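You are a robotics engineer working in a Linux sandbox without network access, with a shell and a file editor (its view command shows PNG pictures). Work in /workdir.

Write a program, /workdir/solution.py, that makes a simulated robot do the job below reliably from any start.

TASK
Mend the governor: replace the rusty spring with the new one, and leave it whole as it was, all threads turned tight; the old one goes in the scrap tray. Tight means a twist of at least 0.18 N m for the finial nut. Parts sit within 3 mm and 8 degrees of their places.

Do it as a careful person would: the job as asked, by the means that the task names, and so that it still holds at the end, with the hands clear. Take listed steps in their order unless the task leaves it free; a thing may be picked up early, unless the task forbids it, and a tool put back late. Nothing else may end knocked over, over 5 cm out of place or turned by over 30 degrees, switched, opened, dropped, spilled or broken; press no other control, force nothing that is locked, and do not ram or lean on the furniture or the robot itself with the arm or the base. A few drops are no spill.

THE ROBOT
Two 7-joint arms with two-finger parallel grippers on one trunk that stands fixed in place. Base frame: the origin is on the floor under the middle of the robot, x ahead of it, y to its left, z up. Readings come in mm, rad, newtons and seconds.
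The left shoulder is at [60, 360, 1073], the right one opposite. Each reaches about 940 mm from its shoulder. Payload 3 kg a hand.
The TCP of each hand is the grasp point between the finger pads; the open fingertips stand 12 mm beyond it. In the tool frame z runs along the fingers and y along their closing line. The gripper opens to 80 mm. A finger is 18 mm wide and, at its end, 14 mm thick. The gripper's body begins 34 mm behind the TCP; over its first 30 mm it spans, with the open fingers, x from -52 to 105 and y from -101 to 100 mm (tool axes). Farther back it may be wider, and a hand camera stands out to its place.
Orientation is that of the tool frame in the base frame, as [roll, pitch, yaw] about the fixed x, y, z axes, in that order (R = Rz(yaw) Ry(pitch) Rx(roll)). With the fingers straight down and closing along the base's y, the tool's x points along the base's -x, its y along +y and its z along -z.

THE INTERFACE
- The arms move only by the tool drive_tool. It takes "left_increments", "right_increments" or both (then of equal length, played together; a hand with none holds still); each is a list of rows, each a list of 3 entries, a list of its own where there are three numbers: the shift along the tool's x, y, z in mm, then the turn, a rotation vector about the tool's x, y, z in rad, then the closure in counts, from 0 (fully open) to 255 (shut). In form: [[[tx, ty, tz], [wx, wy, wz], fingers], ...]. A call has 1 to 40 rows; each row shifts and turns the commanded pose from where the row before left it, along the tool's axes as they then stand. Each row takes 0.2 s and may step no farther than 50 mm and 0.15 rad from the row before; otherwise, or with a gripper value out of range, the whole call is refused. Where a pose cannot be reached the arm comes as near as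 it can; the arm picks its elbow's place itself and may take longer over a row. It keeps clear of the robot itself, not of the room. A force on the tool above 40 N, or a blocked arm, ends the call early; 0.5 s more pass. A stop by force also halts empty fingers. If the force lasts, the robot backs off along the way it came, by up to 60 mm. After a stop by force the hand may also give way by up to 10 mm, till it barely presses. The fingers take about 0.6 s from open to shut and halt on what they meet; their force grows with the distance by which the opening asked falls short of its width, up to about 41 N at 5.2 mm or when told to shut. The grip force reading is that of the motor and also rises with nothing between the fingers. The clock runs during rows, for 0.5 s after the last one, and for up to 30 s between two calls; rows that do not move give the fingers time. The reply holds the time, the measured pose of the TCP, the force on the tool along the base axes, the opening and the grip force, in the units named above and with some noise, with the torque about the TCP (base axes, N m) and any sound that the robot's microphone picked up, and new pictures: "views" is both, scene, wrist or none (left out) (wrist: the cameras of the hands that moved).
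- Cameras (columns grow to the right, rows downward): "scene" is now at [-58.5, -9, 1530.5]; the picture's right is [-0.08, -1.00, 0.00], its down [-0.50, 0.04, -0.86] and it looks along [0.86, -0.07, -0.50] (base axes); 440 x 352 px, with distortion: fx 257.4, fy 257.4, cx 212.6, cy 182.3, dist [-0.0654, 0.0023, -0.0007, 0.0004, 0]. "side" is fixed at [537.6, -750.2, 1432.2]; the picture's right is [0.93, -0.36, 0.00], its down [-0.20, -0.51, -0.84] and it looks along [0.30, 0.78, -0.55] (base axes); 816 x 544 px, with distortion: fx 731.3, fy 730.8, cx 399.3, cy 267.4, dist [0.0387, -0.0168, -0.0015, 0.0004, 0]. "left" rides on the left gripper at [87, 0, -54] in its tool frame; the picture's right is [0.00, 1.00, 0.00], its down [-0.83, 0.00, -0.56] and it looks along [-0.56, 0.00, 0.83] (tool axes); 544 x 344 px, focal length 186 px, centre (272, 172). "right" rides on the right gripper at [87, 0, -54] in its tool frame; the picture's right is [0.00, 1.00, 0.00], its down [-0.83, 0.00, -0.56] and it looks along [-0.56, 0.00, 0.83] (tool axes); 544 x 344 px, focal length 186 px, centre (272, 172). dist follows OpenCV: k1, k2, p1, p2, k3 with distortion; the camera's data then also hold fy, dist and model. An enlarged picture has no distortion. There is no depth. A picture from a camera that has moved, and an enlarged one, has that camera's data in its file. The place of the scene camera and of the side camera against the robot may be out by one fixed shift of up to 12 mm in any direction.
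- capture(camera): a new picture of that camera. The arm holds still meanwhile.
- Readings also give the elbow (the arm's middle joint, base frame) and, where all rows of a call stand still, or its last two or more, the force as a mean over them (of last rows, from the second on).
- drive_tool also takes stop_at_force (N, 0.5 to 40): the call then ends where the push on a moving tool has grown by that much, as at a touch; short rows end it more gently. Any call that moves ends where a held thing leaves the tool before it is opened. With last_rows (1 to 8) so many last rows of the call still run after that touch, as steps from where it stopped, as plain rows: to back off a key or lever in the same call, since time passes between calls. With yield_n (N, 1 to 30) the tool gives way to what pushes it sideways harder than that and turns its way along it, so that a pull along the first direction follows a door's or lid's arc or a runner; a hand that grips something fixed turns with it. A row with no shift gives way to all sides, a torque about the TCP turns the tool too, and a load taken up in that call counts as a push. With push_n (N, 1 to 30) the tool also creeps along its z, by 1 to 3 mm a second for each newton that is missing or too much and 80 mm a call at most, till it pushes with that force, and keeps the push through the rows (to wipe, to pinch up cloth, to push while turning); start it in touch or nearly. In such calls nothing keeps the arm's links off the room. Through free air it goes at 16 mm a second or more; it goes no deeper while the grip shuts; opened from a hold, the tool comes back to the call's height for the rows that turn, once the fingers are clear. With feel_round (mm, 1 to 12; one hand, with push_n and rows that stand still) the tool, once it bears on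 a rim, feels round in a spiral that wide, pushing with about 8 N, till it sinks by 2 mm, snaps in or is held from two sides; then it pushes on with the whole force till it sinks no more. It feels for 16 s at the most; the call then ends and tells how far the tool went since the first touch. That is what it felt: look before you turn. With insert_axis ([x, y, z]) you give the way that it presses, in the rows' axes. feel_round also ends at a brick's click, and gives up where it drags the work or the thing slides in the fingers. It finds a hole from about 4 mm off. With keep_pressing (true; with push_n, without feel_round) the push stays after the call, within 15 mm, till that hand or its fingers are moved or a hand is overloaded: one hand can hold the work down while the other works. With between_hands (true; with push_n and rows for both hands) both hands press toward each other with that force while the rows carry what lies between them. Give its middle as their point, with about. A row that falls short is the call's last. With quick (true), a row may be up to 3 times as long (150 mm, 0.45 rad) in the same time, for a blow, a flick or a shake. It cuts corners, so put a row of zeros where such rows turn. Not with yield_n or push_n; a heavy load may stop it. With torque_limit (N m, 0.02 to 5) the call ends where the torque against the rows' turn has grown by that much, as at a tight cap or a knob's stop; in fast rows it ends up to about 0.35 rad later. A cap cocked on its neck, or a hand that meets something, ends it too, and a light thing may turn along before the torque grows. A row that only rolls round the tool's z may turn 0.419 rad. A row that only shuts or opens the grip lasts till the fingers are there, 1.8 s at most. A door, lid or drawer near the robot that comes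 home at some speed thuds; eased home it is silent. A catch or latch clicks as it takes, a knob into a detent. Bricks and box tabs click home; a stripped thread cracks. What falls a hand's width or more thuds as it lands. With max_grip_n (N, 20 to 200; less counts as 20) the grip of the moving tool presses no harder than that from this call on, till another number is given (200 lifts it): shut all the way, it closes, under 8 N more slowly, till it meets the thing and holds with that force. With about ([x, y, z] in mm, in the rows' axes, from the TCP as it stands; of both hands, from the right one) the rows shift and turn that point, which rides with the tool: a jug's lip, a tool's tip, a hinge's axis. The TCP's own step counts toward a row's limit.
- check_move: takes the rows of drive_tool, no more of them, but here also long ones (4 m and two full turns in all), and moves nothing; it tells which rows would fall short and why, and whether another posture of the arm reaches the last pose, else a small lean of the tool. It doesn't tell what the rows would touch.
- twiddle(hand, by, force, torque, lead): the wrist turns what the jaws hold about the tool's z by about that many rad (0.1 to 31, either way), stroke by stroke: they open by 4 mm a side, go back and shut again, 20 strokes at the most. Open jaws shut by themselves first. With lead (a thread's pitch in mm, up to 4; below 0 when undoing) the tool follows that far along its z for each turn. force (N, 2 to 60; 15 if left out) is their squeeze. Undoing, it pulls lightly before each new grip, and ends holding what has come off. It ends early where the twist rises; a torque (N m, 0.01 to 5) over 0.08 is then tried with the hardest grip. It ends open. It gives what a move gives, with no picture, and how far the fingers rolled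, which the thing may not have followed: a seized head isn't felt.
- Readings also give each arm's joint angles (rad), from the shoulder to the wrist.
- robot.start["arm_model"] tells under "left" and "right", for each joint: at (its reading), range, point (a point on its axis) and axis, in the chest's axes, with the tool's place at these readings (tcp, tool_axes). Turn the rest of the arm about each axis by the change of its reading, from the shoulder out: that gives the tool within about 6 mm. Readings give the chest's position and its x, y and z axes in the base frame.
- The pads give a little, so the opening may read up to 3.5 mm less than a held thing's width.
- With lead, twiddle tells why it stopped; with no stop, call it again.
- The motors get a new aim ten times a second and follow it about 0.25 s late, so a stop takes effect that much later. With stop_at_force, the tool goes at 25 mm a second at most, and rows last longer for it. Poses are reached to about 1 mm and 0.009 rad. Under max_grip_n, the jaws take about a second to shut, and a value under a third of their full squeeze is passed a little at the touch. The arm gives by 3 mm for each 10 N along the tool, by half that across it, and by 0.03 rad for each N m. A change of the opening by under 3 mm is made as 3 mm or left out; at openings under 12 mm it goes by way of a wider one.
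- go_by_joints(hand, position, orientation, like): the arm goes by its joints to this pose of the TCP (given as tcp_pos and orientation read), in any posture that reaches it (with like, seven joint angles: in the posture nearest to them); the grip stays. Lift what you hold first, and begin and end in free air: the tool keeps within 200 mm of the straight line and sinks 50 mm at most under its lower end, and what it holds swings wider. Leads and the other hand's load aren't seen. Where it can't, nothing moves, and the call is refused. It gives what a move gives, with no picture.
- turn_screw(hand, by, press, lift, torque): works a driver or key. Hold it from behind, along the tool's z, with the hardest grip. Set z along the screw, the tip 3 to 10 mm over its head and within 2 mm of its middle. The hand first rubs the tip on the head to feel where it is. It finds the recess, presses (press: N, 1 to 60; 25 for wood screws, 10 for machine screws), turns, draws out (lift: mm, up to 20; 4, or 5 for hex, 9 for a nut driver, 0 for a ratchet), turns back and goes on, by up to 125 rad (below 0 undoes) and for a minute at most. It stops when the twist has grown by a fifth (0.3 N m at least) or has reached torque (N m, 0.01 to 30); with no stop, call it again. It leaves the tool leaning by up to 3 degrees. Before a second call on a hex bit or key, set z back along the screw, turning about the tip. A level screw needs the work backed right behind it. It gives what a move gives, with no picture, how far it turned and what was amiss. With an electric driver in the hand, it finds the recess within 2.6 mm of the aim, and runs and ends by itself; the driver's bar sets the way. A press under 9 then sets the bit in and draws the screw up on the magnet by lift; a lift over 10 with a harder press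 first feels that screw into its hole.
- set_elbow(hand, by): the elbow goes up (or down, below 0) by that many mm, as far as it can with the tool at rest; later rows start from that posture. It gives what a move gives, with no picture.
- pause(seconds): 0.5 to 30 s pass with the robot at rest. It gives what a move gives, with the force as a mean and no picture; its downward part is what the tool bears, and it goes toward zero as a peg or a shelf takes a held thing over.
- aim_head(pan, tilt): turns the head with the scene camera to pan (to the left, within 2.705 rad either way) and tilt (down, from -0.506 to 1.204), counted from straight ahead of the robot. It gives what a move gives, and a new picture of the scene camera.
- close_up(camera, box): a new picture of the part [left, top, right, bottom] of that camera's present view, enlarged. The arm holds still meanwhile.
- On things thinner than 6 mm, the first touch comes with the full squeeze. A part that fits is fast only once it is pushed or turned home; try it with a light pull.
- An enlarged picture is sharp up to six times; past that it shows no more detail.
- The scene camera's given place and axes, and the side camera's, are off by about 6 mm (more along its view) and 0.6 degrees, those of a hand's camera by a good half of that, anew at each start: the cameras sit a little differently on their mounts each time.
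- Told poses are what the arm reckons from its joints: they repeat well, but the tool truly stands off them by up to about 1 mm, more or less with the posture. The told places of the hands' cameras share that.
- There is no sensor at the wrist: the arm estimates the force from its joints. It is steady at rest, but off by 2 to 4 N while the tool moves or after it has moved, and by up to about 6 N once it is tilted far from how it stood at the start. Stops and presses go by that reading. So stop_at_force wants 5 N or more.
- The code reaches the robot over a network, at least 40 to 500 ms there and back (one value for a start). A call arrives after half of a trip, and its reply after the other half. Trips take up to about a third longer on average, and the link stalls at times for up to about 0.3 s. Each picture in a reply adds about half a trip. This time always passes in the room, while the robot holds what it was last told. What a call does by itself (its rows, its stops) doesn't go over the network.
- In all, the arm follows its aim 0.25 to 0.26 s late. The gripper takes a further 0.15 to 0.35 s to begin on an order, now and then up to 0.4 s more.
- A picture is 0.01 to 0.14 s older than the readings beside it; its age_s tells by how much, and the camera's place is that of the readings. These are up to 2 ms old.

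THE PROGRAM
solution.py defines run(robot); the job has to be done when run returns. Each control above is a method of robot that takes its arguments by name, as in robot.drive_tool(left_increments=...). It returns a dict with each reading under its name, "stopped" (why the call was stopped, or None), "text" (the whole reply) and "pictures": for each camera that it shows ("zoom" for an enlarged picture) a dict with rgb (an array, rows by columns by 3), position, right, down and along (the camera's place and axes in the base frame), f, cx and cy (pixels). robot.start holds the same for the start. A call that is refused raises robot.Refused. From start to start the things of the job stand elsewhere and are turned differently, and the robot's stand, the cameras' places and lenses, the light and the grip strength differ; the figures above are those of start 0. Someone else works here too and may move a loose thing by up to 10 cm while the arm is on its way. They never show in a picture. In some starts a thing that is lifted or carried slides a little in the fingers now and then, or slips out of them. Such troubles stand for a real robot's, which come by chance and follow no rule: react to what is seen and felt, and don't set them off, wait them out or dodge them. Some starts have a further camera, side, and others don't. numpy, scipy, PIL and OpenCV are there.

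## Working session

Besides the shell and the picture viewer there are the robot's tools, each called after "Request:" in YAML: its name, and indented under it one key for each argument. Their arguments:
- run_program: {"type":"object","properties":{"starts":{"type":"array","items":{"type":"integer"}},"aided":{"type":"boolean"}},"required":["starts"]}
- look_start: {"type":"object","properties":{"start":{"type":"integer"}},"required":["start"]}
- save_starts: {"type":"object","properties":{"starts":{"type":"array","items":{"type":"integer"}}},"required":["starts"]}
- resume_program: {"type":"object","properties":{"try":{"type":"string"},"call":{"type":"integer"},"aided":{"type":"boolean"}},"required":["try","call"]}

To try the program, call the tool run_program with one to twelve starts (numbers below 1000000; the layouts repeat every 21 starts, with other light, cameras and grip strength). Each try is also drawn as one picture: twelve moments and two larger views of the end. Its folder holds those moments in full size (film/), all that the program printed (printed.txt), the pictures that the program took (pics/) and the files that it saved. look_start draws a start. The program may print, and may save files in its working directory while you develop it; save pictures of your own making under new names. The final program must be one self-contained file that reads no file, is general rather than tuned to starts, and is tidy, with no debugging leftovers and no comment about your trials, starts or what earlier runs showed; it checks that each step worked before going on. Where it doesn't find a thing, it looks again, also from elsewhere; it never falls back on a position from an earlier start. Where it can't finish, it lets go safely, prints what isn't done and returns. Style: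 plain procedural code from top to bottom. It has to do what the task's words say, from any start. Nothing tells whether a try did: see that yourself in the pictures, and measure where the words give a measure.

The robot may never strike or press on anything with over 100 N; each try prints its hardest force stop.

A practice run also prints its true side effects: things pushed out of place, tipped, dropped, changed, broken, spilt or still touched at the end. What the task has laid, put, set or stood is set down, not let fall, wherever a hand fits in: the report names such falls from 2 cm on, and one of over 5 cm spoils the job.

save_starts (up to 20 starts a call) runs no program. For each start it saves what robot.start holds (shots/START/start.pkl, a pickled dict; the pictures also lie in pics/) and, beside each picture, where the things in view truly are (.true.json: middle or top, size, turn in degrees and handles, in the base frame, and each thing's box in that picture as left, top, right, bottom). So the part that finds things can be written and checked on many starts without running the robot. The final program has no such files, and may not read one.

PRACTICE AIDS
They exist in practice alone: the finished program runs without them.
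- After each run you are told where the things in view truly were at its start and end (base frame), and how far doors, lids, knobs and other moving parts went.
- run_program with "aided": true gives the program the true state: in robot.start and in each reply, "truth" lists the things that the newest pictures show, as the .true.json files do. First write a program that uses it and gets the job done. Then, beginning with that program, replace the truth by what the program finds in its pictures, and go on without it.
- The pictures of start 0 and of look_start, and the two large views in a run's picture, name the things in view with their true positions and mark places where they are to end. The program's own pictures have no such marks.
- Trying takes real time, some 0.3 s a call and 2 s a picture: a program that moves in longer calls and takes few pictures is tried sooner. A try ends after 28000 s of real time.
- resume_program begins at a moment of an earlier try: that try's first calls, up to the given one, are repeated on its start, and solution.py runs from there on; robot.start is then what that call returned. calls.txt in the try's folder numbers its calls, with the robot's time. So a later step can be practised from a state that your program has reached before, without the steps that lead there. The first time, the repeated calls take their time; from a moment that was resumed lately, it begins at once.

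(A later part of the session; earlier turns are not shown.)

```bash
cd /workdir && cat dev/src/50_motion.py dev/src/55_look.py
```

```text
# ---------------------------------------------------------------- moving

def call(job, control, **arguments):
    reply = getattr(job.robot, control)(**arguments)
    if "t" in reply:
        job.readings = reply
    return reply


def reading(job, name):
    return np.array(job.readings[f"{job.hand}_{name}"], float)


def tool_pose(job):
    return pose_at(reading(job, "tcp_pos"), Rotation.from_euler("xyz", reading(job, "orientation")).as_rotvec())


def way(start, goal, stride, spin=0.0):
    """Poses in even steps from start to goal; the hand rolls the way round that is nearest to spin."""
    first, last = leaning(-start[:3, 2]), leaning(-goal[:3, 2])
    spin += wrapped(spin_of(goal) - spin_of(start) - spin)
    shift = goal[:3, 3] - start[:3, 3]
    count = int(max(np.linalg.norm(shift) / stride, (abs(spin) + np.linalg.norm(last - first)) / 0.13)) + 1
    return [pose_at(start[:3, 3] + part * shift, first + part * (last - first))
            @ hand_pose((0, 0, 0), np.degrees(spin_of(start) + part * spin), 0)
            for part in np.linspace(0, 1, count + 1)]


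def rows_along(job, poses):
    steps = [np.linalg.inv(before) @ after for before, after in zip(poses, poses[1:])]
    return [[step[:3, 3].tolist(), Rotation.from_matrix(step[:3, :3]).as_rotvec().tolist(), job.arm.closure]
            for step in steps]


def drive(job, rows, **options):
    """Plays the rows and returns why they were stopped, or None."""
    for first in range(0, len(rows), 40):
        reply = call(job, "drive_tool", **{f"{job.hand}_increments": rows[first:first + 40]}, **options)
        if reply["stopped"]:
            return reply["stopped"]
    return None


def move_straight(job, goal, stride=20, **options):
    return drive(job, rows_along(job, way(tool_pose(job), goal, stride)), **options)


def closure_for(opening):
    return int(round(255 * (1 - opening / 80)))


def set_opening(job, opening):
    job.arm.closure = closure_for(opening)
    drive(job, [[[0, 0, 0], [0, 0, 0], job.arm.closure]])


def within_reach(job, poses):
    """Asks the robot whether the arm would follow these poses, which begin at its present one."""
    keep = np.unique(np.linspace(0, len(poses) - 1, 40).round().astype(int))
    reply = job.robot.check_move(**{f"{job.hand}_increments": rows_along(job, [poses[i] for i in keep])})
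    return not reply.get(f"{job.hand} hand would fall short")


def way_is_free(job, legs, things):
    """Follows the legs with the arm's model and tries hand, arm and load against the things.

    The first leg, which rises, may be as tight as its start; those that go across keep more room.
    """
    joints, opening, room = reading(job, "joint angles")[None], float(reading(job, "grip_width")), [1.0]
    at_start = clearances(job, legs[0][0], joints[0], opening, things)
    for leg, needed in zip(legs, (np.minimum(at_start, 0) - 1, 6, 6, 6, -1)):
        for pose in leg[1:]:
            joints, room = postures(job.arm, pose[None], joints, 6, 0.0 if room[0] > 0.15 else 0.7)
            if room[0] < -0.3 or (clearances(job, pose, joints[0], opening, things) < needed).any():
                return False
            if job.held and gap_between(solid_of(job.held, pose @ job.in_hand), things) < np.max(needed):
                return False
    return True


def toward_shoulder(job, point):
    line = (job.arm.points[0] - point) * [1, 1, 0]
    return line / np.linalg.norm(line)


def raised(job, pose, level):
    """The pose lifted to this level at least, and drawn in as far as the arm's length then asks."""
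    lifted = shifted(pose, UP * max(level - pose[2, 3], 0))
    before, after = (carried(each, -207 * UP) - job.arm.points[0] for each in (pose, lifted))
    flat_reach = np.sqrt(max(max(790 ** 2, before @ before) - after[2] ** 2, 0))
    return shifted(lifted, max(np.linalg.norm(after[:2]) - flat_reach, 0) * toward_shoulder(job, pose[:3, 3]))


def plan_route(job, goal, onward):
    """Legs that go up, across and down to the goal, no higher than needed; None if there are none."""
    start, things, shoulder = tool_pose(job), solids(job), job.arm.points[0]
    joints, _ = natural_postures(job.arm, goal[None])
    spin = (joints[0, 6] - reading(job, "joint angles")[6]) * np.sign(job.arm.axes[6, 2])
    spin += wrapped(bearing(goal[:3, 3] - shoulder) - bearing(start[:3, 3] - shoulder))
    lowest = max(min(start[2, 3], goal[2, 3]), job.bench + 100)
    for draw, level in product((0, 100), np.arange(lowest, max(lowest, job.bench + 340) + 1, 30)):
        high = [raised(job, pose, level) for pose in (start, goal)]
        drawn = [shifted(pose, draw * toward_shoulder(job, pose[:3, 3])) for pose in high]
        stops = [start, high[0], *drawn, high[1], goal]
        stride = 20 if job.held or level < job.bench + 280 else 35
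        legs = [way(stops[i], stops[i + 1], stride, spin if i == 2 else 0.0) for i in range(5)]
        poses = [start] + [pose for leg in legs + [way(goal, onward, 20)] for pose in leg[1:]]
        if way_is_free(job, legs, things) and within_reach(job, poses):
            return [leg for leg in legs if not np.allclose(leg[0], leg[-1], atol=1e-3)]
    return None


def lift_elbow(job):
    """The elbow drifts aside as the hand rolls; this brings it back up."""
    joints, room = natural_postures(job.arm, tool_pose(job)[None])
    sunk = arm_chain(job.arm, joints)[1][0, 3] - arm_chain(job.arm, reading(job, "joint angles")[None])[1][0, 3]
    if room[0] > 0 and np.linalg.norm(sunk) > 70 and sunk[2] > 5:
        call(job, "set_elbow", hand=job.hand, by=float(sunk[2]))


def travel(job, goal, onward=None):
    """Goes through free air to the goal, if the arm could go onward from there; tells whether it arrived."""
    lift_elbow(job)
    legs = plan_route(job, goal, goal if onward is None else onward)
    if legs is None:
        return False
    for leg in legs:
        if drive(job, rows_along(job, leg)):
            return False
    return np.linalg.norm(tool_pose(job)[:3, 3] - goal[:3, 3]) < 5


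def ranked(job, poses, opening, things, lift=0.0, wishes=0.0):
    """The indices of the poses that the hand can take and rise from, the roomiest first."""
    poses = np.array(poses)
    corners = box_corners(np.concatenate([HAND_BOXES, finger_boxes(opening)])).reshape(-1, 3)
    clear = np.flatnonzero((poses[:, 2, :3] @ corners.T).min(1) + poses[:, 2, 3] > job.bench + 1)
    if not len(clear):
        return []
    poses, wishes = poses[clear], np.broadcast_to(wishes, len(poses))[clear]
    joints, room = natural_postures(job.arm, poses)
    if lift:
        room = np.minimum(room, postures(job.arm, poses + pose_at(lift * UP) - np.eye(4), joints, 15)[1])
        things = np.vstack([things - [0, 0, drop, 0] for drop in range(0, 121, 15)])
        things = things[things[:, 2] > job.bench]
    gaps = np.array([clearances(job, pose, angles, opening, things).min() if spare > 0.03 else -1.0
                     for pose, angles, spare in zip(poses, joints, room)])
    roll = np.abs(joints[:, 6] - reading(job, "joint angles")[6])
    merit = np.sqrt(np.clip(gaps, 0, 15) / 15) + np.minimum(room, 0.5) * 1.5 - 0.05 * roll + wishes
    return [clear[i] for i in np.argsort(-merit) if gaps[i] > 0]


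def take_arm(job, hand):
    job.hand, job.arm = hand, job.arms[hand]


def rest_arm(job):
    """Brings the hand up and back to a place before its own shoulder."""
    side = np.sign(job.arm.points[0, 1])
    if not travel(job, hand_pose(job.arm.points[0] + [330, 20 * side, 190], 180, 0)):
        move_straight(job, raised(job, tool_pose(job), job.bench + 340), 10, stop_at_force=10)


def unwind(job):
    """If the shoulder has turned over on the way, the arm goes to its rest and there back into its usual posture."""
    swing, lift = reading(job, "joint angles")[:2]
    if abs(swing) > 1.7 and lift < 0:
        rest_arm(job)
        usual = natural_postures(job.arm, tool_pose(job)[None])[0][0]
        with suppress(job.robot.Refused):
            call(job, "go_by_joints", hand=job.hand, position=reading(job, "tcp_pos").tolist(),
                 orientation=reading(job, "orientation").tolist(), like=usual.tolist())


def change_arm(job, hand):
    if hand != job.hand:
        rest_arm(job)
        take_arm(job, hand)


def able_arms(job, ways, *arguments):
    """Changes in turn to each arm for which ways(job, ...) has something to offer, and yields there."""
    for hand in (job.main, job.helper):
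        active = job.hand
        take_arm(job, hand)
        able = next(ways(job, *arguments), None)
        take_arm(job, active)
        if able:
            change_arm(job, hand)
            yield


# ---------------------------------------------------------------- looking with the hand's camera

def eye_of(start, hand):
    """The hand's camera: its told seat on the tool, and the correction to that once it is known."""
    view = view_of(start["pictures"][hand])
    tool = pose_at(start[f"{hand}_tcp_pos"], Rotation.from_euler("xyz", start[f"{hand}_orientation"]).as_rotvec())
    return SimpleNamespace(seat=np.linalg.inv(tool) @ view.told, mount=np.eye(4), cast=view.cast, f=view.f,
                           centre=view.centre)


def camera_at(job, tool):
    eye = job.eyes[job.hand]
    return SimpleNamespace(pose=tool @ eye.seat @ eye.mount, f=eye.f, centre=eye.centre, dist=(0, 0))


def look(job, point=None, span=100):
    """A new view: all that the camera sees, or so many mm round the point, enlarged."""
    eye, tool = job.eyes[job.hand], tool_pose(job)
    if point is None:
        picture = call(job, "capture", camera=job.hand)["pictures"][job.hand]
    else:
        camera = camera_at(job, tool)
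        depth = (point - camera.pose[:3, 3]) @ camera.pose[:3, 2]
        half = eye.centre * np.clip(span / 2 / depth * eye.f / eye.centre[1], 1 / 6, 0.9)
        middle = np.clip(pixels(camera, point), half, 2 * eye.centre - half)
        box = np.concatenate([middle - half, middle + half]).astype(int).tolist()
        picture = call(job, "close_up", camera=job.hand, box=box)["pictures"]["zoom"]
    view = view_of(picture, eye.cast, eye.mount)
    view.covers = list(carried(tool, box_corners(finger_boxes(float(reading(job, "grip_width"))))))
    return view


def circle_over(job, centre, height):
    """Turns the hand over the centre so that its camera faces four ways, and yields at each."""
    toward = toward_shoulder(job, centre)
    sense = np.sign(job.arm.axes[6, 2])
    rolled = np.sign(reading(job, "joint angles")[6] - job.arm.limits[6].mean()) or 1
    for turn in rolled * sense * np.array([135, 45, -45, -135]):
        heading = np.degrees(bearing(toward)) - 45 * sense + turn
        if travel(job, hand_pose(centre + 70 * toward + height * UP, heading, 0)):
            yield


def span_of(name):
    return {"tray": 170, "head": 85}.get(name, 50)


def two_views(job, name, point, span):
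    """Enlarged views of a thing at this point, from two sides that nothing hides."""
    things, views = solids(job, name), []
    heights = (170, 240) if name == "tray" else (90, 150, 230)
    poses = [hand_pose(point + back * toward_shoulder(job, point) + height * UP, heading, 0)
             for back, height, heading in product((0, 70, 150), heights, range(0, 360, 30))]

    def worth(pose):
        camera = camera_at(job, pose)
        eye = camera.pose[:3, 3]
        line = (eye - point) / np.linalg.norm(eye - point)
        across, down = pixels(camera, point) / camera.centre - 1
        if abs(across) > 0.6 or not -0.7 < down < 0.1 or rod_gap(point + 35 * line, eye, 18, things) < 0:
            return -9.0
        apart = min([0.9] + [np.linalg.norm(line + rays(view, pixels(view, point)[None])) for view in views])
        hidden = max(-rod_gap(point + 15 * line, eye, 12, things), 0)
        return 3 * apart - np.linalg.norm(eye - point) / 150 - 2 * abs(line[2] - 0.8) - hidden / 12

    for _ in range(2):
        order = ranked(job, poses, float(reading(job, "grip_width")), solids(job), 0, [worth(pose) for pose in poses])
        if any(travel(job, poses[i]) for i in order[:5]):
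            views.append(look(job, point, span))
    return views


def note(job, name, pose):
    """Notes a thing's pose, lifted as far as it would reach into the bench."""
    job.places[name] = shifted(pose, max(job.bench - lowest_of(name, pose), 0) * UP)


def seen_on_spindle(job, name):
    """Looks whether a part that was lost over the spindle is on it, and notes it if so."""
    seat = seat_of(job, name)
    turns = np.arange(0, 2, 0.35) if name == "head" else [0]
    guesses = [seat @ pose_at(height * UP, turn * UP)
               for height, turn in product(np.arange(0, SPINDLE_TIP - THINGS[name].seat, 7), turns)]
    views = two_views(job, name, middle_of(name, seat), 120)
    pose, found = best_pose(name, views, guesses, [0.5, 0.5, 4, 0.02, 0.02, 0.2])
    if found > SURE and height_over_seat(job, name, pose) > -3:
        job.places[name] = pose
    return name in job.places


def find(job, name, views=()):
    """Seeks a thing, in these views first and then from other places, and notes its pose."""
    job.places.pop(name, None)
    for turn, offset in enumerate(((0, 0, 0), (-60, 90, 30), (-60, -90, 30), (0, 0, 0))):
        if job.lost_over_spindle and seen_on_spindle(job, name):
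            return
        views = views or [look(job) for _ in circle_over(job, job.stand[:3, 3] + offset, 300)]
        if len(views) > 2:
            map_bench(job, views)
            for spot in likely_places(job, name, views, known_pieces(job) if turn < 3 else ())[:3]:
                pose, found = lying_pose(name, two_views(job, name, spot + 14 * UP, 45 + span_of(name)), spot)
                if found > SURE:
                    note(job, name, pose)
                    return
        views = ()
    raise RuntimeError(f"the {name} is nowhere to be seen")


def learn_eye(job, name):
    """Finds how the helping hand's camera sits from a part whose pose is known; forgets that if it is gone."""
    pose = job.places[name]
    views = two_views(job, name, middle_of(name, pose), 110)
    _, mount, found = fit_with_camera(views, THINGS[name].colour, *shape_of(name), pose, [0.5, 0.5, 0.5, 0])
    if found > SURE / 2:
        job.eyes[job.hand].mount = mount
    else:
        del job.places[name]
    return name in job.places


def confirm(job, name):
    """Looks from where the hand is whether the thing is at its noted pose; corrects or forgets that."""
    pose = job.places.pop(name)
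    job.lost_over_spindle, spread = on_spindle(job, pose), [4, 4, 0.3, 0, 0, 0.15]
    if job.lost_over_spindle:
        pose, spread = pose_at([*job.stand[:2, 3], pose[2, 3]], UP * bearing(pose[:3, 0])), [1, 1, 2.5, 0, 0, 0.1]
    view = look(job, middle_of(name, pose), 30 + span_of(name))
    if not job.lost_over_spindle:
        view.covers.append(carried(job.stand, drum(20, 42, 61)[:, [2, 0, 1]] + PULLEY_HEIGHT * UP))
    pose, found = best_pose(name, [view], [pose], spread)
    if found > SURE - 0.1:
        note(job, name, pose)
    return name in job.places


def fit_governor(job, views, stand):
    """Finds the whole governor's pose and the seat of the camera that took these views."""
    head, nut = pose_at(UP * THINGS["head"].seat, UP * np.radians(30)), pose_at(UP * THINGS["nut"].seat)
    (balls, hubs), (knobs, _) = shape_of("head"), shape_of("nut")
    pieces = [carried(head, ball) for ball in balls] + [carried(nut, knob) for knob in knobs]
    covers = [carried(head, hub) for hub in hubs] + [drum(13.5, 72, 120), drum(17.5, 64, 72)]
    job.stand, job.eyes[job.hand].mount, found = fit_with_camera(views, "brass", pieces, covers, stand, [5, 5, 10, 0.1])
    job.bench = job.stand[2, 3]
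    return found


def survey(job, foot):
    """Measures the governor near this foot and maps the bench; returns the views, or None if it isn't there."""
    job.stand, job.bench, job.tall = pose_at(foot), foot[2], balls_at(foot + 160 * UP, 70)
    pairs, close = [], []
    for _ in circle_over(job, foot, 335):
        high = look(job)
        move_straight(job, shifted(tool_pose(job), -45 * UP))
        pairs.append((high, look(job)))
        close.append(look(job, foot + 150 * UP, 110))
    if len(pairs) < 3 or fit_governor(job, close, rough_governor([high for high, _ in pairs], foot)) < SURE:
        return None
    views = job.first_views = [view for pair in pairs for view in pair]

    def make_map():
        for view in views:
            view.pose = view.told @ job.eyes[job.hand].mount
        job.stand = pulley_side(job.stand, views)
        job.tall = tall_things(pairs, job.stand)
        job.places = {name: seat_of(job, name) for name in ("rusty spring", "sleeve", "head", "nut")}
        map_bench(job, views)

    make_map()
    for tilt, height in ((0, 250), (48, 240)):
        poses = [hand_pose(job.stand[:3, 3] + height * UP, heading, tilt) for heading in range(0, 360, 10)]
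        if any(travel(job, poses[i]) for i in ranked(job, poses, 80, solids(job))[:5]):
            close.append(look(job, job.stand[:3, 3] + 150 * UP))
    fit_governor(job, close, job.stand)
    make_map()
    return views


def find_governor(job):
    """Spots the governor, chooses the arm that suits it and surveys it; looks round if it must."""
    views = [view_of(job.robot.start["pictures"][camera]) for camera in ("scene", "left", "right")]
    for pan in (0.5, -0.5, 0.0):
        foot, _ = spot_governor(views)
        job.bench = foot[2]
        job.main, job.helper = sorted(job.arms, key=lambda hand: abs(
            np.linalg.norm((foot - job.arms[hand].points[0])[:2]) - 690))
        take_arm(job, job.helper)
        change_arm(job, job.main)
        surveyed = survey(job, foot)
        if surveyed:
            return surveyed
        views.append(look(job))
        rest_arm(job)
        views.append(view_of(call(job, "aim_head", pan=pan, tilt=0.8)["pictures"]["scene"]))
    raise RuntimeError("the governor is nowhere to be seen")
```

```bash
cd /workdir && cat dev/src/40_vision.py dev/src/42_fit.py dev/src/44_map.py
```

```text
# ---------------------------------------------------------------- pictures

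def colour_cast(rgb):
    """Bench, floor and walls are grey, so the commonest colour is the camera's own cast."""
    colours = rgb.reshape(-1, 3) + 1.0
    return np.median(colours / colours.mean(1, keepdims=True), axis=0)


def view_of(picture, cast=None, mount=np.eye(4)):
    """A picture with its camera's pose, which mount corrects, and its colours made neutral."""
    pose = pose_at(picture["position"])
    axes = np.column_stack([picture["right"], picture["down"], picture["along"]])
    pose[:3, :3] = Rotation.from_matrix(axes).as_matrix()
    cast = colour_cast(picture["rgb"]) if cast is None else cast
    rgb = cv2.GaussianBlur((picture["rgb"] / cast / 255).astype(np.float32), (0, 0), 0.6)
    return SimpleNamespace(told=pose, pose=pose @ mount, rgb=rgb, cast=cast, covers=[], f=picture["f"],
                           centre=np.array([picture["cx"], picture["cy"]]), dist=picture.get("dist", (0, 0)))


def pixels(view, points):
    local = (points - view.pose[:3, 3]) @ view.pose[:3, :3]
    flat = local[..., :2] / np.maximum(local[..., 2:], 1.0)
    square = np.minimum((flat ** 2).sum(-1, keepdims=True), 2.0)
    return flat * (1 + view.dist[0] * square + view.dist[1] * square ** 2) * view.f + view.centre


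def sampled(image, places, outside=0.0):
    flat = places.reshape(-1, 2)
    values = ndimage.map_coordinates(image, [flat[:, 1], flat[:, 0]], order=1, cval=outside)
    return values.reshape(places.shape[:-1])


def tint(view, colour):
    """How much each pixel is of this colour, from 0 to 1."""
    hsv = cv2.cvtColor(view.rgb + 0.02, cv2.COLOR_RGB2HSV)
    low, high = HUES[colour]
    off = np.abs(wrapped(hsv[..., 0] - (low + high) / 2, 360)) - (high - low) / 2
    return np.clip(1 - off / 6, 0, 1) * np.clip((hsv[..., 1] - 0.15) / 0.35, 0, 1)


def spot_governor(views):
    """The foot of the likeliest brass and copper column on a dark pedestal, and how likely it is."""
    step = 7
    grid = lattice(np.arange(250, 1000, step), np.arange(-550, 550, step), np.arange(650, 1060, step))
    feet = grid[:, :, :-30]

    def layer(volume, bottom, top):
        slices = [volume[:, :, k:k + feet.shape[2]] for k in range(bottom // step, top // step + 1)]
        return np.maximum(np.mean(slices, axis=0), 0)

    def blurred(image, sigma):
        return cv2.GaussianBlur(image, (0, 0), sigma)

    total = 0
    for view in views:
        warm, grey, places = tint(view, "warm"), view.rgb.mean(2) + 0.01, pixels(view, grid)
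        column = sampled(blurred(warm, 1) - blurred(warm, 10), places)
        dark = sampled(np.clip(1 - blurred(grey, 1) / blurred(grey, 15), -0.3, 0.5) * (1 - warm), places)
        score = np.cbrt(layer(dark, 0, 42) * layer(column, 70, 119) * layer(column, 175, 189))
        total = total + ndimage.uniform_filter(ndimage.maximum_filter(score, 3), 3)
    return feet[np.unravel_index(total.argmax(), total.shape)], total.max()


# ---------------------------------------------------------------- laying models over pictures

def sight(view, colour, pieces, covers):
    """A model to be found in a view: its convex pieces of this colour, and those that may hide them."""
    layers = np.dstack([tint(view, colour), view.rgb]).astype(np.float32)
    return SimpleNamespace(view=view, layers=layers, pieces=pieces, covers=covers)


def outline(seen, pose):
    """Points of the model that lie on its free outline in the picture, and the outward normals there."""
    shapes = [carried(pose, piece) for piece in seen.pieces + seen.covers] + seen.view.covers
    hulls = []
    for shape in shapes:
        flat = pixels(seen.view, shape)
        order = cv2.convexHull(flat.astype(np.float32), returnPoints=False).ravel()
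        sides = flat[np.roll(order, -1)] - flat[order]
        lengths = np.linalg.norm(sides, axis=1) + 1e-9
        hulls.append((order, flat[order], sides[:, ::-1] * [1, -1] / lengths[:, None], lengths))
    points, normals = [], []
    for piece, (order, _, outward, lengths) in zip(seen.pieces, hulls):
        run = np.concatenate([[0], np.cumsum(lengths)])
        stops = np.linspace(0, run[-1], int(np.clip(run[-1] / 3, 24, 120)), endpoint=False)
        along = np.column_stack([np.interp(stops, run, column) for column in piece[np.append(order, order[0])].T])
        places = pixels(seen.view, carried(pose, along))
        free = ((places > 3) & (places < np.array(seen.layers.shape[1::-1]) - 4)).all(1)
        for other, corners, sides, _ in hulls:
            if other is not order:
                free &= (places @ sides.T - (corners * sides).sum(1)).max(1) > 1.5
        points.append(along[free])
        normals.append(outward[np.searchsorted(run, stops, "right") - 1][free])
    return np.vstack(points), np.vstack(normals)


def edges(seen, places, normals, reach):
    """For each place the offset of the best edge along its normal (pixels), and how clear that edge is."""
    step = max(0.6, reach / 12)
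    count = int(reach / step) + 4
    offsets = np.arange(-count, count + 1) * step
    lines = (places[:, None] + offsets[:, None] * normals[:, None]).astype(np.float32)
    profiles = cv2.remap(seen.layers, lines[..., 0], lines[..., 1], cv2.INTER_LINEAR, borderMode=cv2.BORDER_REPLICATE)
    drop = ndimage.correlate1d(profiles, [0.2, 0.4, 0.4, 0, -0.4, -0.4, -0.2], axis=1)[:, 3:-3]
    contrast = np.linalg.norm(drop[..., 1:], axis=2) / (profiles[:, 3:-3, 1:].mean(2).mean(1, keepdims=True) + 0.2)
    strength = np.maximum(drop[..., 0] + 0.5 * np.tanh(contrast), 0)
    best = (strength * np.exp(-0.4 * (offsets[3:-3] / reach) ** 2))[:, 1:-1].argmax(1) + 1
    before, peak, after = (strength[np.arange(len(best)), best + k] for k in (-1, 0, 1))
    fraction = np.clip(0.5 * (after - before) / np.maximum(2 * peak - before - after, 1e-6), -1, 1)
    return offsets[3:-3][best] + fraction * step, peak


def fit(sights, place, spread, reaches):
    """The state for which the outlines lie on edges, sought within each reach (mm) in turn.

    place(state, view) gives the model's pose. The state begins as zeros, and spread says how far
    each entry may be expected to move. Returns it with the share of the outlines that was found.
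    """
    free = np.diag(spread)[np.flatnonzero(spread)]
    units, found = np.zeros(len(free)), 0.0
    for reach in reaches:
        errors, rates, weights, slack = [], [], [], []
        for seen in sights:
            view, state = seen.view, units @ free
            pose = place(state, view)
            points, normals = outline(seen, pose)
            if len(points) < 5:
                continue
            places = pixels(view, carried(pose, points))
            scale = view.f / max((carried(pose, points.mean(0)) - view.pose[:3, 3]) @ view.pose[:3, 2], 20)
            offsets, strength = edges(seen, places, normals, max(reach * scale, 2.0))
            nudged = [pixels(view, carried(place(state + nudge, view), points)) for nudge in free / 100]
            rates.append(((np.array(nudged) - places) * normals).sum(2).T * 100 / scale)
            errors.append(offsets / scale)
            weights.append(np.clip(strength / 0.5, 0, 1) ** 2)
            slack.append(np.full(len(points), 0.3 + 0.5 / scale))
        if not errors:
            return units @ free, 0.0
        errors, rates, weights, slack = (np.concatenate(rows) for rows in (errors, rates, weights, slack))
        step = np.zeros(len(units))
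        for width in (1.0, 0.5, 0.25, 0.15):
            trust = weights / (1 + ((errors - rates @ step) / np.maximum(width * reach, slack / 2)) ** 2) ** 2
            trust = trust / (4 * slack) ** 2
            step = np.linalg.solve(rates.T * trust @ rates + np.eye(len(units)), rates.T * trust @ errors - units)
        units += step
        found = np.mean((np.abs(errors - rates @ step) < slack + 0.4) * weights)
    return units @ free, found


def best_pose(name, views, guesses, spread, axes=np.eye(3)):
    """The thing's pose near one of the guesses that suits the views best, and how well it does.

    spread is that of its shifts along the axes and of its turns about them.
    """
    sights = [sight(view, THINGS[name].colour, *shape_of(name)) for view in views]

    def refined(guess, reaches):
        def place(state, view=None):
            pivot = pose_at(middle_of(name, guess))
            return pivot @ pose_at(axes @ state[:3], axes @ state[3:]) @ shifted(guess, -pivot[:3, 3])

        state, found = fit(sights, place, spread, reaches)
        return place(state), found

    size = 2 if name == "tray" else 1
    rough = sorted((refined(guess, (8 * size, 5 * size, 3 * size)) for guess in guesses), key=lambda trial: -trial[1])
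    return max((refined(pose, (3, 2, 1.5, 1)) for pose, _ in rough[:3]), key=lambda trial: trial[1])


def slid_onto_brass(views, heads):
    """These poses of the head, each slid over the bench to where its balls meet the most brass."""
    shifts = lattice(np.arange(-12, 13), np.arange(-12, 13), [0]).reshape(-1, 1, 3) * 3.5
    images = [cv2.GaussianBlur(tint(view, "brass"), (0, 0), 12) for view in views]

    def brass(pose):
        return np.prod([sampled(image, pixels(view, carried(pose, BALL_CENTRES) + shifts)) + 0.05
                        for view, image in zip(views, images)], axis=(0, 2))

    return [shifted(pose, shifts[brass(pose).argmax(), 0]) for pose in heads]


def right_way_up(views, head):
    """The head's balls look the same when it is turned over; its hubs tell which way round it lies."""
    balls, (flange, neck, top) = shape_of("head")
    sights = [sight(view, "brass", [flange, top], [*balls, neck]) for view in views]
    for seen in sights:
        seen.layers[..., 0] = 0

    def hubs_found(pose):
        return fit(sights, lambda state, view: shifted(pose, state), [0.7] * 3, (1.5, 1))[1]

    turned = head @ pose_at(2 * BALL_CENTRES[0, 2] * UP, (np.pi, 0, 0))
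    return turned if hubs_found(turned) > hubs_found(head) + 0.01 else head


def lying_pose(name, views, spot):
    """How the thing lies near this spot of the bench, and how well the views bear that out."""
    thing = THINGS[name]
    guesses = [resting(name, spot + 2 * UP, heading, tilt) for tilt in thing.rests
               for heading in range(0, 360 if tilt else thing.period or 1, 20 if thing.period else 30)]
    if name == "head":
        guesses = slid_onto_brass(views, guesses)
    pose, found = best_pose(name, views, guesses, [6, 6, 5, 0, 0, 0.3])
    flat = best_pose(name, views, [shifted(pose, (spot[2] - lowest_of(name, pose)) * UP)], [3, 3, 0, 0, 0, 0.1])
    propped = best_pose(name, views, [pose], [2, 2, 2, 0.15, 0.15, 0.1])
    pose, found = max((flat, 0.12), ((pose, found), 0.08), (propped, 0), key=lambda trial: trial[0][1] + trial[1])[0]
    return right_way_up(views, pose) if name == "head" and found else pose, found


def rough_governor(views, foot):
    """The governor's foot near this one and the turn of its head, from where the views show brass."""
    grid = foot + lattice(np.arange(-24, 25, 3), np.arange(-24, 25, 3), np.arange(-45, 46, 4)).reshape(-1, 3)
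    images = [cv2.GaussianBlur(tint(view, "brass"), (0, 0), 3) for view in views]

    def brass(offset):
        return np.mean([sampled(image, pixels(view, grid + offset)) for view, image in zip(views, images)], axis=0)

    yaws = np.radians(np.arange(0, 120, 6))
    heads = [pose_at(UP * THINGS["head"].seat, UP * yaw) for yaw in yaws]
    scores = [np.prod([brass(ball) for ball in carried(head, BALL_CENTRES)], axis=0) for head in heads]
    turn, cell = np.unravel_index(np.argmax(scores * brass(UP * SPINDLE_TIP)), (len(yaws), len(grid)))
    return pose_at(grid[cell], UP * (yaws[turn] - np.radians(30)))


def fit_with_camera(views, colour, pieces, covers, pose, spread):
    """Fits a model's place and yaw together with the camera's true seat on the hand."""
    def place(state, view):
        camera = view.told @ pose_at(state[4:7], state[7:])
        return view.pose @ np.linalg.inv(camera) @ pose @ pose_at(state[:3], UP * state[3])

    sights = [sight(view, colour, pieces, covers) for view in views]
    state, found = fit(sights, place, [*spread, 4, 4, 4, 0.005, 0.005, 0.005], (9, 7, 5, 3, 2, 1, 1))
    return pose @ pose_at(state[:3], UP * state[3]), pose_at(state[4:7], state[7:]), found


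# ---------------------------------------------------------------- the bench around the governor

def rays(view, places):
    directions = np.column_stack([(places - view.centre) / view.f, np.ones(len(places))]) @ view.pose[:3, :3].T
    return directions / np.linalg.norm(directions, axis=1, keepdims=True)


def marked_points(first, second):
    """The places of marks that can be followed from one picture to a second, taken close by."""
    one, two = (np.uint8(np.clip(110 * view.rgb.mean(2) / view.rgb.mean(), 0, 255)) for view in (first, second))
    marks = cv2.goodFeaturesToTrack(one, 900, 0.01, 3)
    there = cv2.calcOpticalFlowPyrLK(one, two, marks, None, winSize=(9, 9), maxLevel=3)[0]
    back = cv2.calcOpticalFlowPyrLK(two, one, there, None, winSize=(9, 9), maxLevel=3)[0]
    steady = np.linalg.norm(back - marks, axis=2)[:, 0] < 0.4
    u, v = rays(first, marks[steady, 0]), rays(second, there[steady, 0])
    base, normal = second.pose[:3, 3] - first.pose[:3, 3], np.cross(u, v)
    square = (normal ** 2).sum(1) + 1e-12
    depth = (np.cross(base, v) * normal).sum(1) / square
    good = (square > 0.04 ** 2) & (depth > 0) & (np.abs(normal @ base) / np.sqrt(square) < 0.004 * depth)
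    return first.pose[:3, 3] + u[good] * depth[good, None]


def tall_things(pairs, stand):
    """Balls that cover what rises from the bench around the governor, such as the leaflet."""
    points = np.vstack([marked_points(*pair) for pair in pairs])
    distance, height = np.linalg.norm((points - stand[:3, 3])[:, :2], axis=1), points[:, 2] - stand[2, 3]
    points = points[(distance > 90) & (distance < 520) & (height > 60) & (height < 300)]
    points = points[cKDTree(points).query_ball_point(points, 35, return_length=True) >= 5]
    return np.vstack([balls_at(np.unique(np.round(points / 6), axis=0) * 6, 10.0), board_through(points, stand[2, 3])])


def board_through(points, bench):
    """Balls that fill a flat board, such as the leaflet, on which many of the points lie."""
    if len(points) < 20:
        return np.zeros((0, 4))
    trios = points[np.random.default_rng(0).integers(len(points), size=(400, 3))]
    normals = np.cross(trios[:, 1] - trios[:, 0], trios[:, 2] - trios[:, 0])
    steep = np.linalg.norm(normals[:, :2], axis=1, keepdims=True) > np.abs(normals[:, 2:])
    normals /= np.linalg.norm(normals, axis=1, keepdims=True) + 1e-9
    on_board = steep & (np.abs(np.einsum("tpi,ti->tp", points - trios[:, :1], normals)) < 5)
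    marks = points[on_board[on_board.sum(1).argmax()]]
    if len(marks) < 15:
        return np.zeros((0, 4))
    centre = marks.mean(0)
    normal = np.linalg.svd(marks - centre)[2][2]
    across = np.cross(UP, normal) / np.linalg.norm(normal[:2])
    rising = np.cross(normal, across) / np.cross(normal, across)[2]
    sideways = (marks - centre) @ across
    grid = lattice(np.arange(sideways.min() - 40, sideways.max() + 50, 12), np.arange(0, 280, 11) + bench - centre[2])
    return balls_at(centre + grid @ [across, rising], 10.0)


def seen_from_above(views, images, cells, covers=()):
    """The images' values at these cells, one layer for each view; nan where a view doesn't show the cell."""
    layers = []
    for view, image in zip(views, images):
        image = image.astype(np.float32)
        for cover in chain(view.covers, covers):
            hull = cv2.convexHull(np.int32(np.clip(pixels(view, cover), -9999, 9999).round()))
            cv2.fillConvexPoly(image, hull, float("nan"))
        layers.append(sampled(image, pixels(view, cells), np.nan))
    return np.array(layers)


def share_of(layers):
    return np.nansum(layers, axis=0) / np.maximum(np.isfinite(layers).sum(0), 1.5)


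def bench_cells(job, height=0.0):
    steps = np.arange(-390, 391, 3)
    return job.stand[:3, 3] + lattice(steps, steps, [height])[:, :, 0]


def map_bench(job, views):
    """Notes how much bare bench there is around each cell, and where low things lie."""
    cells, covers = bench_cells(job), known_pieces(job)
    near = np.linalg.norm(cells - job.stand[:3, 3], axis=2) < 170
    greys = seen_from_above(views, [view.rgb.mean(2) for view in views], cells, covers)
    colours = seen_from_above(views, [np.ptp(view.rgb, axis=2) / (view.rgb.max(2) + 0.05) for view in views], cells)
    shades = greys / np.array([np.nanmedian(grey[near]) for grey in greys])[:, None, None]
    plain = np.where(np.isfinite(greys), (colours < 0.14) & (shades > 0.6), np.nan)
    job.bare = 3 * ndimage.distance_transform_edt(ndimage.median_filter(share_of(plain) > 0.45, 3))
    job.clutter = balls_at(cells[::2, ::2][job.bare[::2, ::2] == 0] + 15 * UP, 5.0)


def likely_places(job, name, views, covers):
    """Spots on the bench where these views show the thing's colour; those first where it is new."""
    cells = bench_cells(job, 14)
    shares = (share_of(seen_from_above(each, [tint(view, THINGS[name].colour) for view in each], cells, hidden))
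              for each, hidden in ((views, covers), (job.first_views, ())))
    now, before = (ndimage.gaussian_filter(share, 7 if name == "tray" else 2) for share in shares)
    peaks = (now == ndimage.maximum_filter(now, 13)) & (now > 0.08)
    spots, top = cells[peaks][np.argsort((0.8 * before - now)[peaks])], job.stand[:3, 3] + 200 * UP
    return [spot - 14 * UP for spot in spots if rod_gap(top, 0.93 * spot + 0.07 * top, 0, job.tall) > 0]


def pulley_side(stand, views):
    """Of the three turns of the stand that suit the head, the one with light bolts on a dark plate."""
    greys = [view.rgb.min(2) / np.median(view.rgb) for view in views]
    bolts = BOLTS[:, None] + np.vstack([ring(2, 0, 4), ring(8, 0, 12)])

    def contrast(turn):
        shades = seen_from_above(views, greys, carried(turn, bolts))
        return np.nanmedian(shades[..., :4].mean(2) - np.median(shades[..., 4:], axis=2))

    return max((stand @ pose_at(turn=UP * np.radians(angle)) for angle in (0, 120, 240)), key=contrast)
```

```bash
cd /workdir && cat dev/t_tip.py dev/t_84.py dev/t_dump.py dev/mk.sh dev/x_base.py dev/dbg.py; ls runs | tail -20
```

```text
exec(open('dev/t_dump.py').read().split("if __name__")[0])
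job,d=load('runs/059_start84/dump02_fail.pkl')
th=solids(job,'new spring'); opening=float(sys.argv[1])
leans=np.vstack([(0,0,0)]+[ring(np.radians(l),0,36) for l in (8,14,20,26,32,38,44)])
H=(np.array([pose_at((0,0,0),l) for l in leans])[:,None]@[hand_pose((0,0,0),h,0) for h in range(0,360,15)]).reshape(-1,4,4)
tip=np.array([0,opening/2+7,12.0]) if opening else np.array([0,0,12.0])
corners=box_corners(finger_boxes(opening)[:1 if opening else None:2]).reshape(-1,3)
allc=box_corners(np.concatenate([HAND_BOXES,finger_boxes(opening)])).reshape(-1,3)
for h in (4,13,21):
  row=[]
  for y in (-110,-120,-128,-138,-148,-158,-168,-178,-190):
    n=0;best=None
    for x in (858,866,874):
        P=H.copy(); P[:,:3,3]=np.array([x,y,0])-H[:,:3,:3]@tip
        P[:,2,3]=job.bench+h-(H[:,2,:3]@corners.T).min(1)
        r=ranked(job,P,opening,th,30)
        n+=len(r)
        if r and best is None: p=P[r[0]]; best=(x,round(180-tilt_of(p)),round(np.degrees(bearing(-p[:3,2]))),round(np.degrees(spin_of(p))))
    row.append((y,n,best) if n else (y,0))
  print(opening,'h',h,row,flush=True)
exec(open('dev/t_dump.py').read().split("if __name__")[0])
rng=np.random.default_rng(int(sys.argv[1]))
for k in range(4):
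    job,d=load('runs/059_start84/dump02_fail.pkl')
    if k%2: job.tall=load('runs/057_start63/dump01_ready.pkl')[0].tall
    e=rng.normal(size=(2,3))*(k>0)
    job.stand=shifted(job.stand,0.7*e[0]); job.bench=job.stand[2,3]
    note(job,'new spring',shifted(job.places['new spring'],e[1]))
    t=time.time(); out=[]
    g=[next(w(job,'new spring'),None) is not None for w in (true_grasps,rough_grasps)]
    for s,en,st in islice(pushes(job,'new spring'),4):
        out.append(((en-s)[:3,3].round().tolist(),st,round(180-tilt_of(s)),plan_route(job,shifted(s,30*UP),s) is not None,round(time.time()-t)))
    print(k,e.ravel(),g,out,round(time.time()-t),flush=True)
exec(open('dev/off.py').read())
NAMES=['fingers','fing/bench','hand','hand/clutter','hand/bench','arm','arm/bench']
def load(f):
    d=pickle.load(open(f,'rb')); job=d['job']; job.robot=SimpleNamespace(check_move=lambda **k:{}); return job,d
def why(job,goal):
    global way_is_free
    def wf(job,legs,things):
        joints,opening,room=reading(job,"joint angles")[None],float(reading(job,"grip_width")),[1.0]
        at_start=clearances(job,legs[0][0],joints[0],opening,things)
        for k,(leg,needed) in enumerate(zip(legs,(np.minimum(at_start,0)-1,6,6,6,-1))):
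            for j,pose in enumerate(leg[1:]):
                joints,room=postures(job.arm,pose[None],joints,6,0.0 if room[0]>0.15 else 0.7); c=clearances(job,pose,joints[0],opening,things)
                if room[0]<-0.3 or (c<needed).any():
                    print(f'level {legs[1][0][2,3]:.0f} leg {k} {j+1}/{len(leg)-1} room {room[0]:.2f} q {joints[0]}',[(NAMES[i],round(c[i],1)) for i in np.flatnonzero(c<needed)]); return False
        return True
    old=way_is_free; way_is_free=wf; r=plan_route(job,goal,goal); way_is_free=old; return r
if __name__=='__main__':
    job,d=load(sys.argv[1]); print(tool_pose(job)[:3,3],d['goal'][:3,3],reading(job,'joint angles')); print(natural_postures(job.arm,d['goal'][None])); why(job,d['goal'])
#!/bin/bash
cd /workdir
if [ "$1" = final ]; then cat dev/src/*.py > solution.py; else cat dev/src/*.py dev/dbg.py "$@" > solution.py; fi
python -m py_compile solution.py && (python -m pyflakes solution.py 2>/dev/null || true)


def resumed(robot, run):
    job = _pickle.load(open(__import__('glob').glob(f'/workdir/runs/{run}/dump*_ready.pkl')[0], 'rb'))['job']
    job.robot, job.readings, job.misses, job.tried_spots = robot, robot.start, 0, []
    job.arm.closure = closure_for(float(reading(job, 'grip_width'))); _D.job = job
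    return job


def show(job, tag, name='finial nut'):
    look(job, tool_pose(job)[:3, 3], 70); t = _D.truth.get(name, {})
    print(tag, 't', job.readings['t'], 'tcp', reading(job, 'tcp_pos'), 'tilt', round(180 - tilt_of(tool_pose(job)), 1), 'w', reading(job, 'grip_width'), 'F', reading(job, 'contact_force'), 'q7', reading(job, 'joint angles')[6], '| true', t.get('centre'), t.get('tilt'), t.get('yaw'))


# ================= development logging (not part of the final program)
import time as _time, pickle as _pickle
np.set_printoptions(precision=1, suppress=True, linewidth=200)
_D = SimpleNamespace(truth={}, n=0, log=open('log.txt', 'w'), job=None, depth=0)
_TN = {'new spring': 'spring', 'rusty spring': 'rusty spring', 'sleeve': 'governor sleeve', 'head': 'three-ball governor head', 'nut': 'finial nut', 'tray': 'scrap tray'}
def _log(*a):
    t = _D.job.readings.get('t', 0) if _D.job else 0
    print(f"{t:6.1f} #{_D.calls:3d}", '  ' * _D.depth, *a, file=_D.log, flush=True)
_D.calls = 0
_call = call
def call(job, control, **kw):
    _D.job = job
    r = _call(job, control, **kw); _D.calls += 1
    if r.get('truth'):
        tr = r['truth']; tr = tr['things'] if isinstance(tr, dict) and 'things' in tr else tr
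        _D.truth = {t['name']: t for t in tr}
    if r.get('stopped') or control in ('twiddle', 'set_elbow', 'go_by_joints') or 'feel_round' in kw or 'heard' in r.get('text', '') or 'sound' in r.get('text', ''):
        extra = [l for l in r['text'].split('\n') if not l.startswith(('left_', 'right_', 't:', 'chest', 'head', 'left joints', 'right joints'))]
        _log('  >', control, {k: v for k, v in kw.items() if 'increments' not in k and k != 'insert_axis'}, 'tcp', reading(job, 'tcp_pos'), 'w', reading(job, 'grip_width'), 'F', reading(job, 'contact_force'), '|', ' '.join(extra).replace('the force on the tool changed by as much as was asked', 'touch').replace('; the commanded pose is now the measured one', '')[:300], reading(job, 'elbow') if control == 'set_elbow' else f"Mz {reading(job, 'moment')[2]:.2f}" if 'torque_limit' in kw else '')
    return r
_within = within_reach
def within_reach(job, poses):
    real = job.robot; got = {}
    def cm(**k):
        got.update(real.check_move(**k)); return got
    job.robot = SimpleNamespace(check_move=cm)
    try: ok = _within(job, poses)
    finally: job.robot = real
    _D.calls += 1
    if not ok: _log('  check_move: short', poses[-1][:3, 3], len(poses), 'top', round(max(p[2, 3] for p in poses)), got.get('text', '').split('(', 1)[-1][:110])
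    return ok
_best = best_pose
def best_pose(name, views, guesses, spread, axes=np.eye(3)):
    pose, found = _best(name, views, guesses, spread, axes)
    t = _D.truth.get(_TN[name]); m = middle_of(name, pose); ex = ''
    if t and 'centre' in t: ex = f"| err {m - np.array(t['centre'])} true tilt {t.get('tilt')} yaw {t.get('yaw')}"
    _D.n += 1
    _log(f"  fit{_D.n} {name} found {found:.2f} mid {m} tilt {np.degrees(np.arccos(np.clip(pose[2,2],-1,1))):.1f} moved {m - middle_of(name, guesses[0])}", ex)
    ims = []
    for v in views:
        im = np.ascontiguousarray((np.clip(v.rgb, 0, 1) * 255).astype(np.uint8)[:, :, ::-1])
        pts, _ = outline(sight(v, THINGS[name].colour, *shape_of(name)), pose)
        for p in pixels(v, carried(pose, pts)): cv2.circle(im, (int(round(p[0] * 16)), int(round(p[1] * 16))), 12, (0, 255, 0), -1, cv2.LINE_AA, 4)
        cv2.putText(im, f"{_D.n} {name} {found:.2f}", (5, 25), 0, 0.8, (0, 255, 255), 2); ims.append(cv2.copyMakeBorder(im, 0, max(0, 400 - im.shape[0]), 0, 0, 0)[:400])
    if ims: cv2.imwrite(f'fit{_D.n:02d}.jpg', np.hstack(ims))
    _pickle.dump(dict(name=name, views=[SimpleNamespace(**{**vars(v), 'rgb': (np.clip(v.rgb, 0, 1.27) * 200).astype(np.uint8)}) for v in views], guesses=guesses, spread=spread, axes=axes, truth=t, pose=pose), open(f'fit{_D.n:02d}.pkl', 'wb'))
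    return pose, found
def _wrap(fname, show=None):
    f = globals()[fname]
    def g(job, *a, **k):
        _D.job = job; t0 = _time.process_time()
        _log(fname, *[x for x in a if isinstance(x, (str, int))]); _D.depth += 1
        try: r = f(job, *a, **k)
        finally: _D.depth -= 1
        if show: _log('  =', fname, show(job, r), f'cpu {_time.process_time() - t0:.1f}')
        return r
    globals()[fname] = g
def _hp(job):
    T = tool_pose(job); return f"tcp {T[:3,3]} tilt {np.degrees(np.arccos(np.clip(-T[2,2],-1,1))):.0f} head {np.degrees(spin_of(T)):.0f} q {np.array2string(reading(job,'joint angles'),precision=2)} w {reading(job,'grip_width')} g {reading(job,'grip_force')}"
_wrap('survey', lambda job, r: f"{job.hand} stand {job.stand[:3,3]} yaw {np.degrees(bearing(job.stand[:3,0])):.1f} mount {job.eyes[job.hand].mount[:3,3]}")
_wrap('pick', lambda job, r: f"held {job.held} " + _hp(job))
_wrap('carry', lambda job, r: (f"goal {r[:3,3]} " if r is not None else 'None ') + _hp(job))
_wrap('lower', lambda job, r: f"{r:.1f}")
_wrap('tighten', lambda job, r: r)
for _f in ('bring', 'find', 'set_down', 'put_on_spindle', 'put_in_tray', 'nudge', 'give_up'): _wrap(_f)
_travel = travel
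def _dump(job, tag, **more):
    _D.m = getattr(_D, 'm', 0) + 1
    if _D.m < 12: _pickle.dump(dict(job=SimpleNamespace(**{**{k: v for k, v in vars(job).items() if k != 'robot'}, 'readings': {k: v for k, v in job.readings.items() if k != 'pictures'}}), **more), open(f'dump{_D.m:02d}_{tag}.pkl', 'wb'))
    return _D.m
def travel(job, goal, *a):
    ok = _travel(job, goal, *a)
    if not ok: _log('  travel failed to', goal[:3, 3], 'dump', _dump(job, 'travel', goal=goal), _hp(job))
    e = reading(job, 'elbow')
    if abs(e[1]) > 490: _log('  elbow out', e)
    return ok
_bring = bring
def bring(job, *a):
    if a == ('nut', 'bench'): _dump(job, 'ready')
    try: return _bring(job, *a)
    except Exception:
        _D.m = min(getattr(_D, 'm', 0), 10); _dump(job, 'fail'); raise
057_start63
058_start58
059_start64
059_start65
059_start67
059_start68
059_start69
059_start70
059_start71
059_start72
059_start74
059_start75
059_start76
059_start84
060_start84
061_start105
061_start126
061_start147
061_start168
061_start84
```

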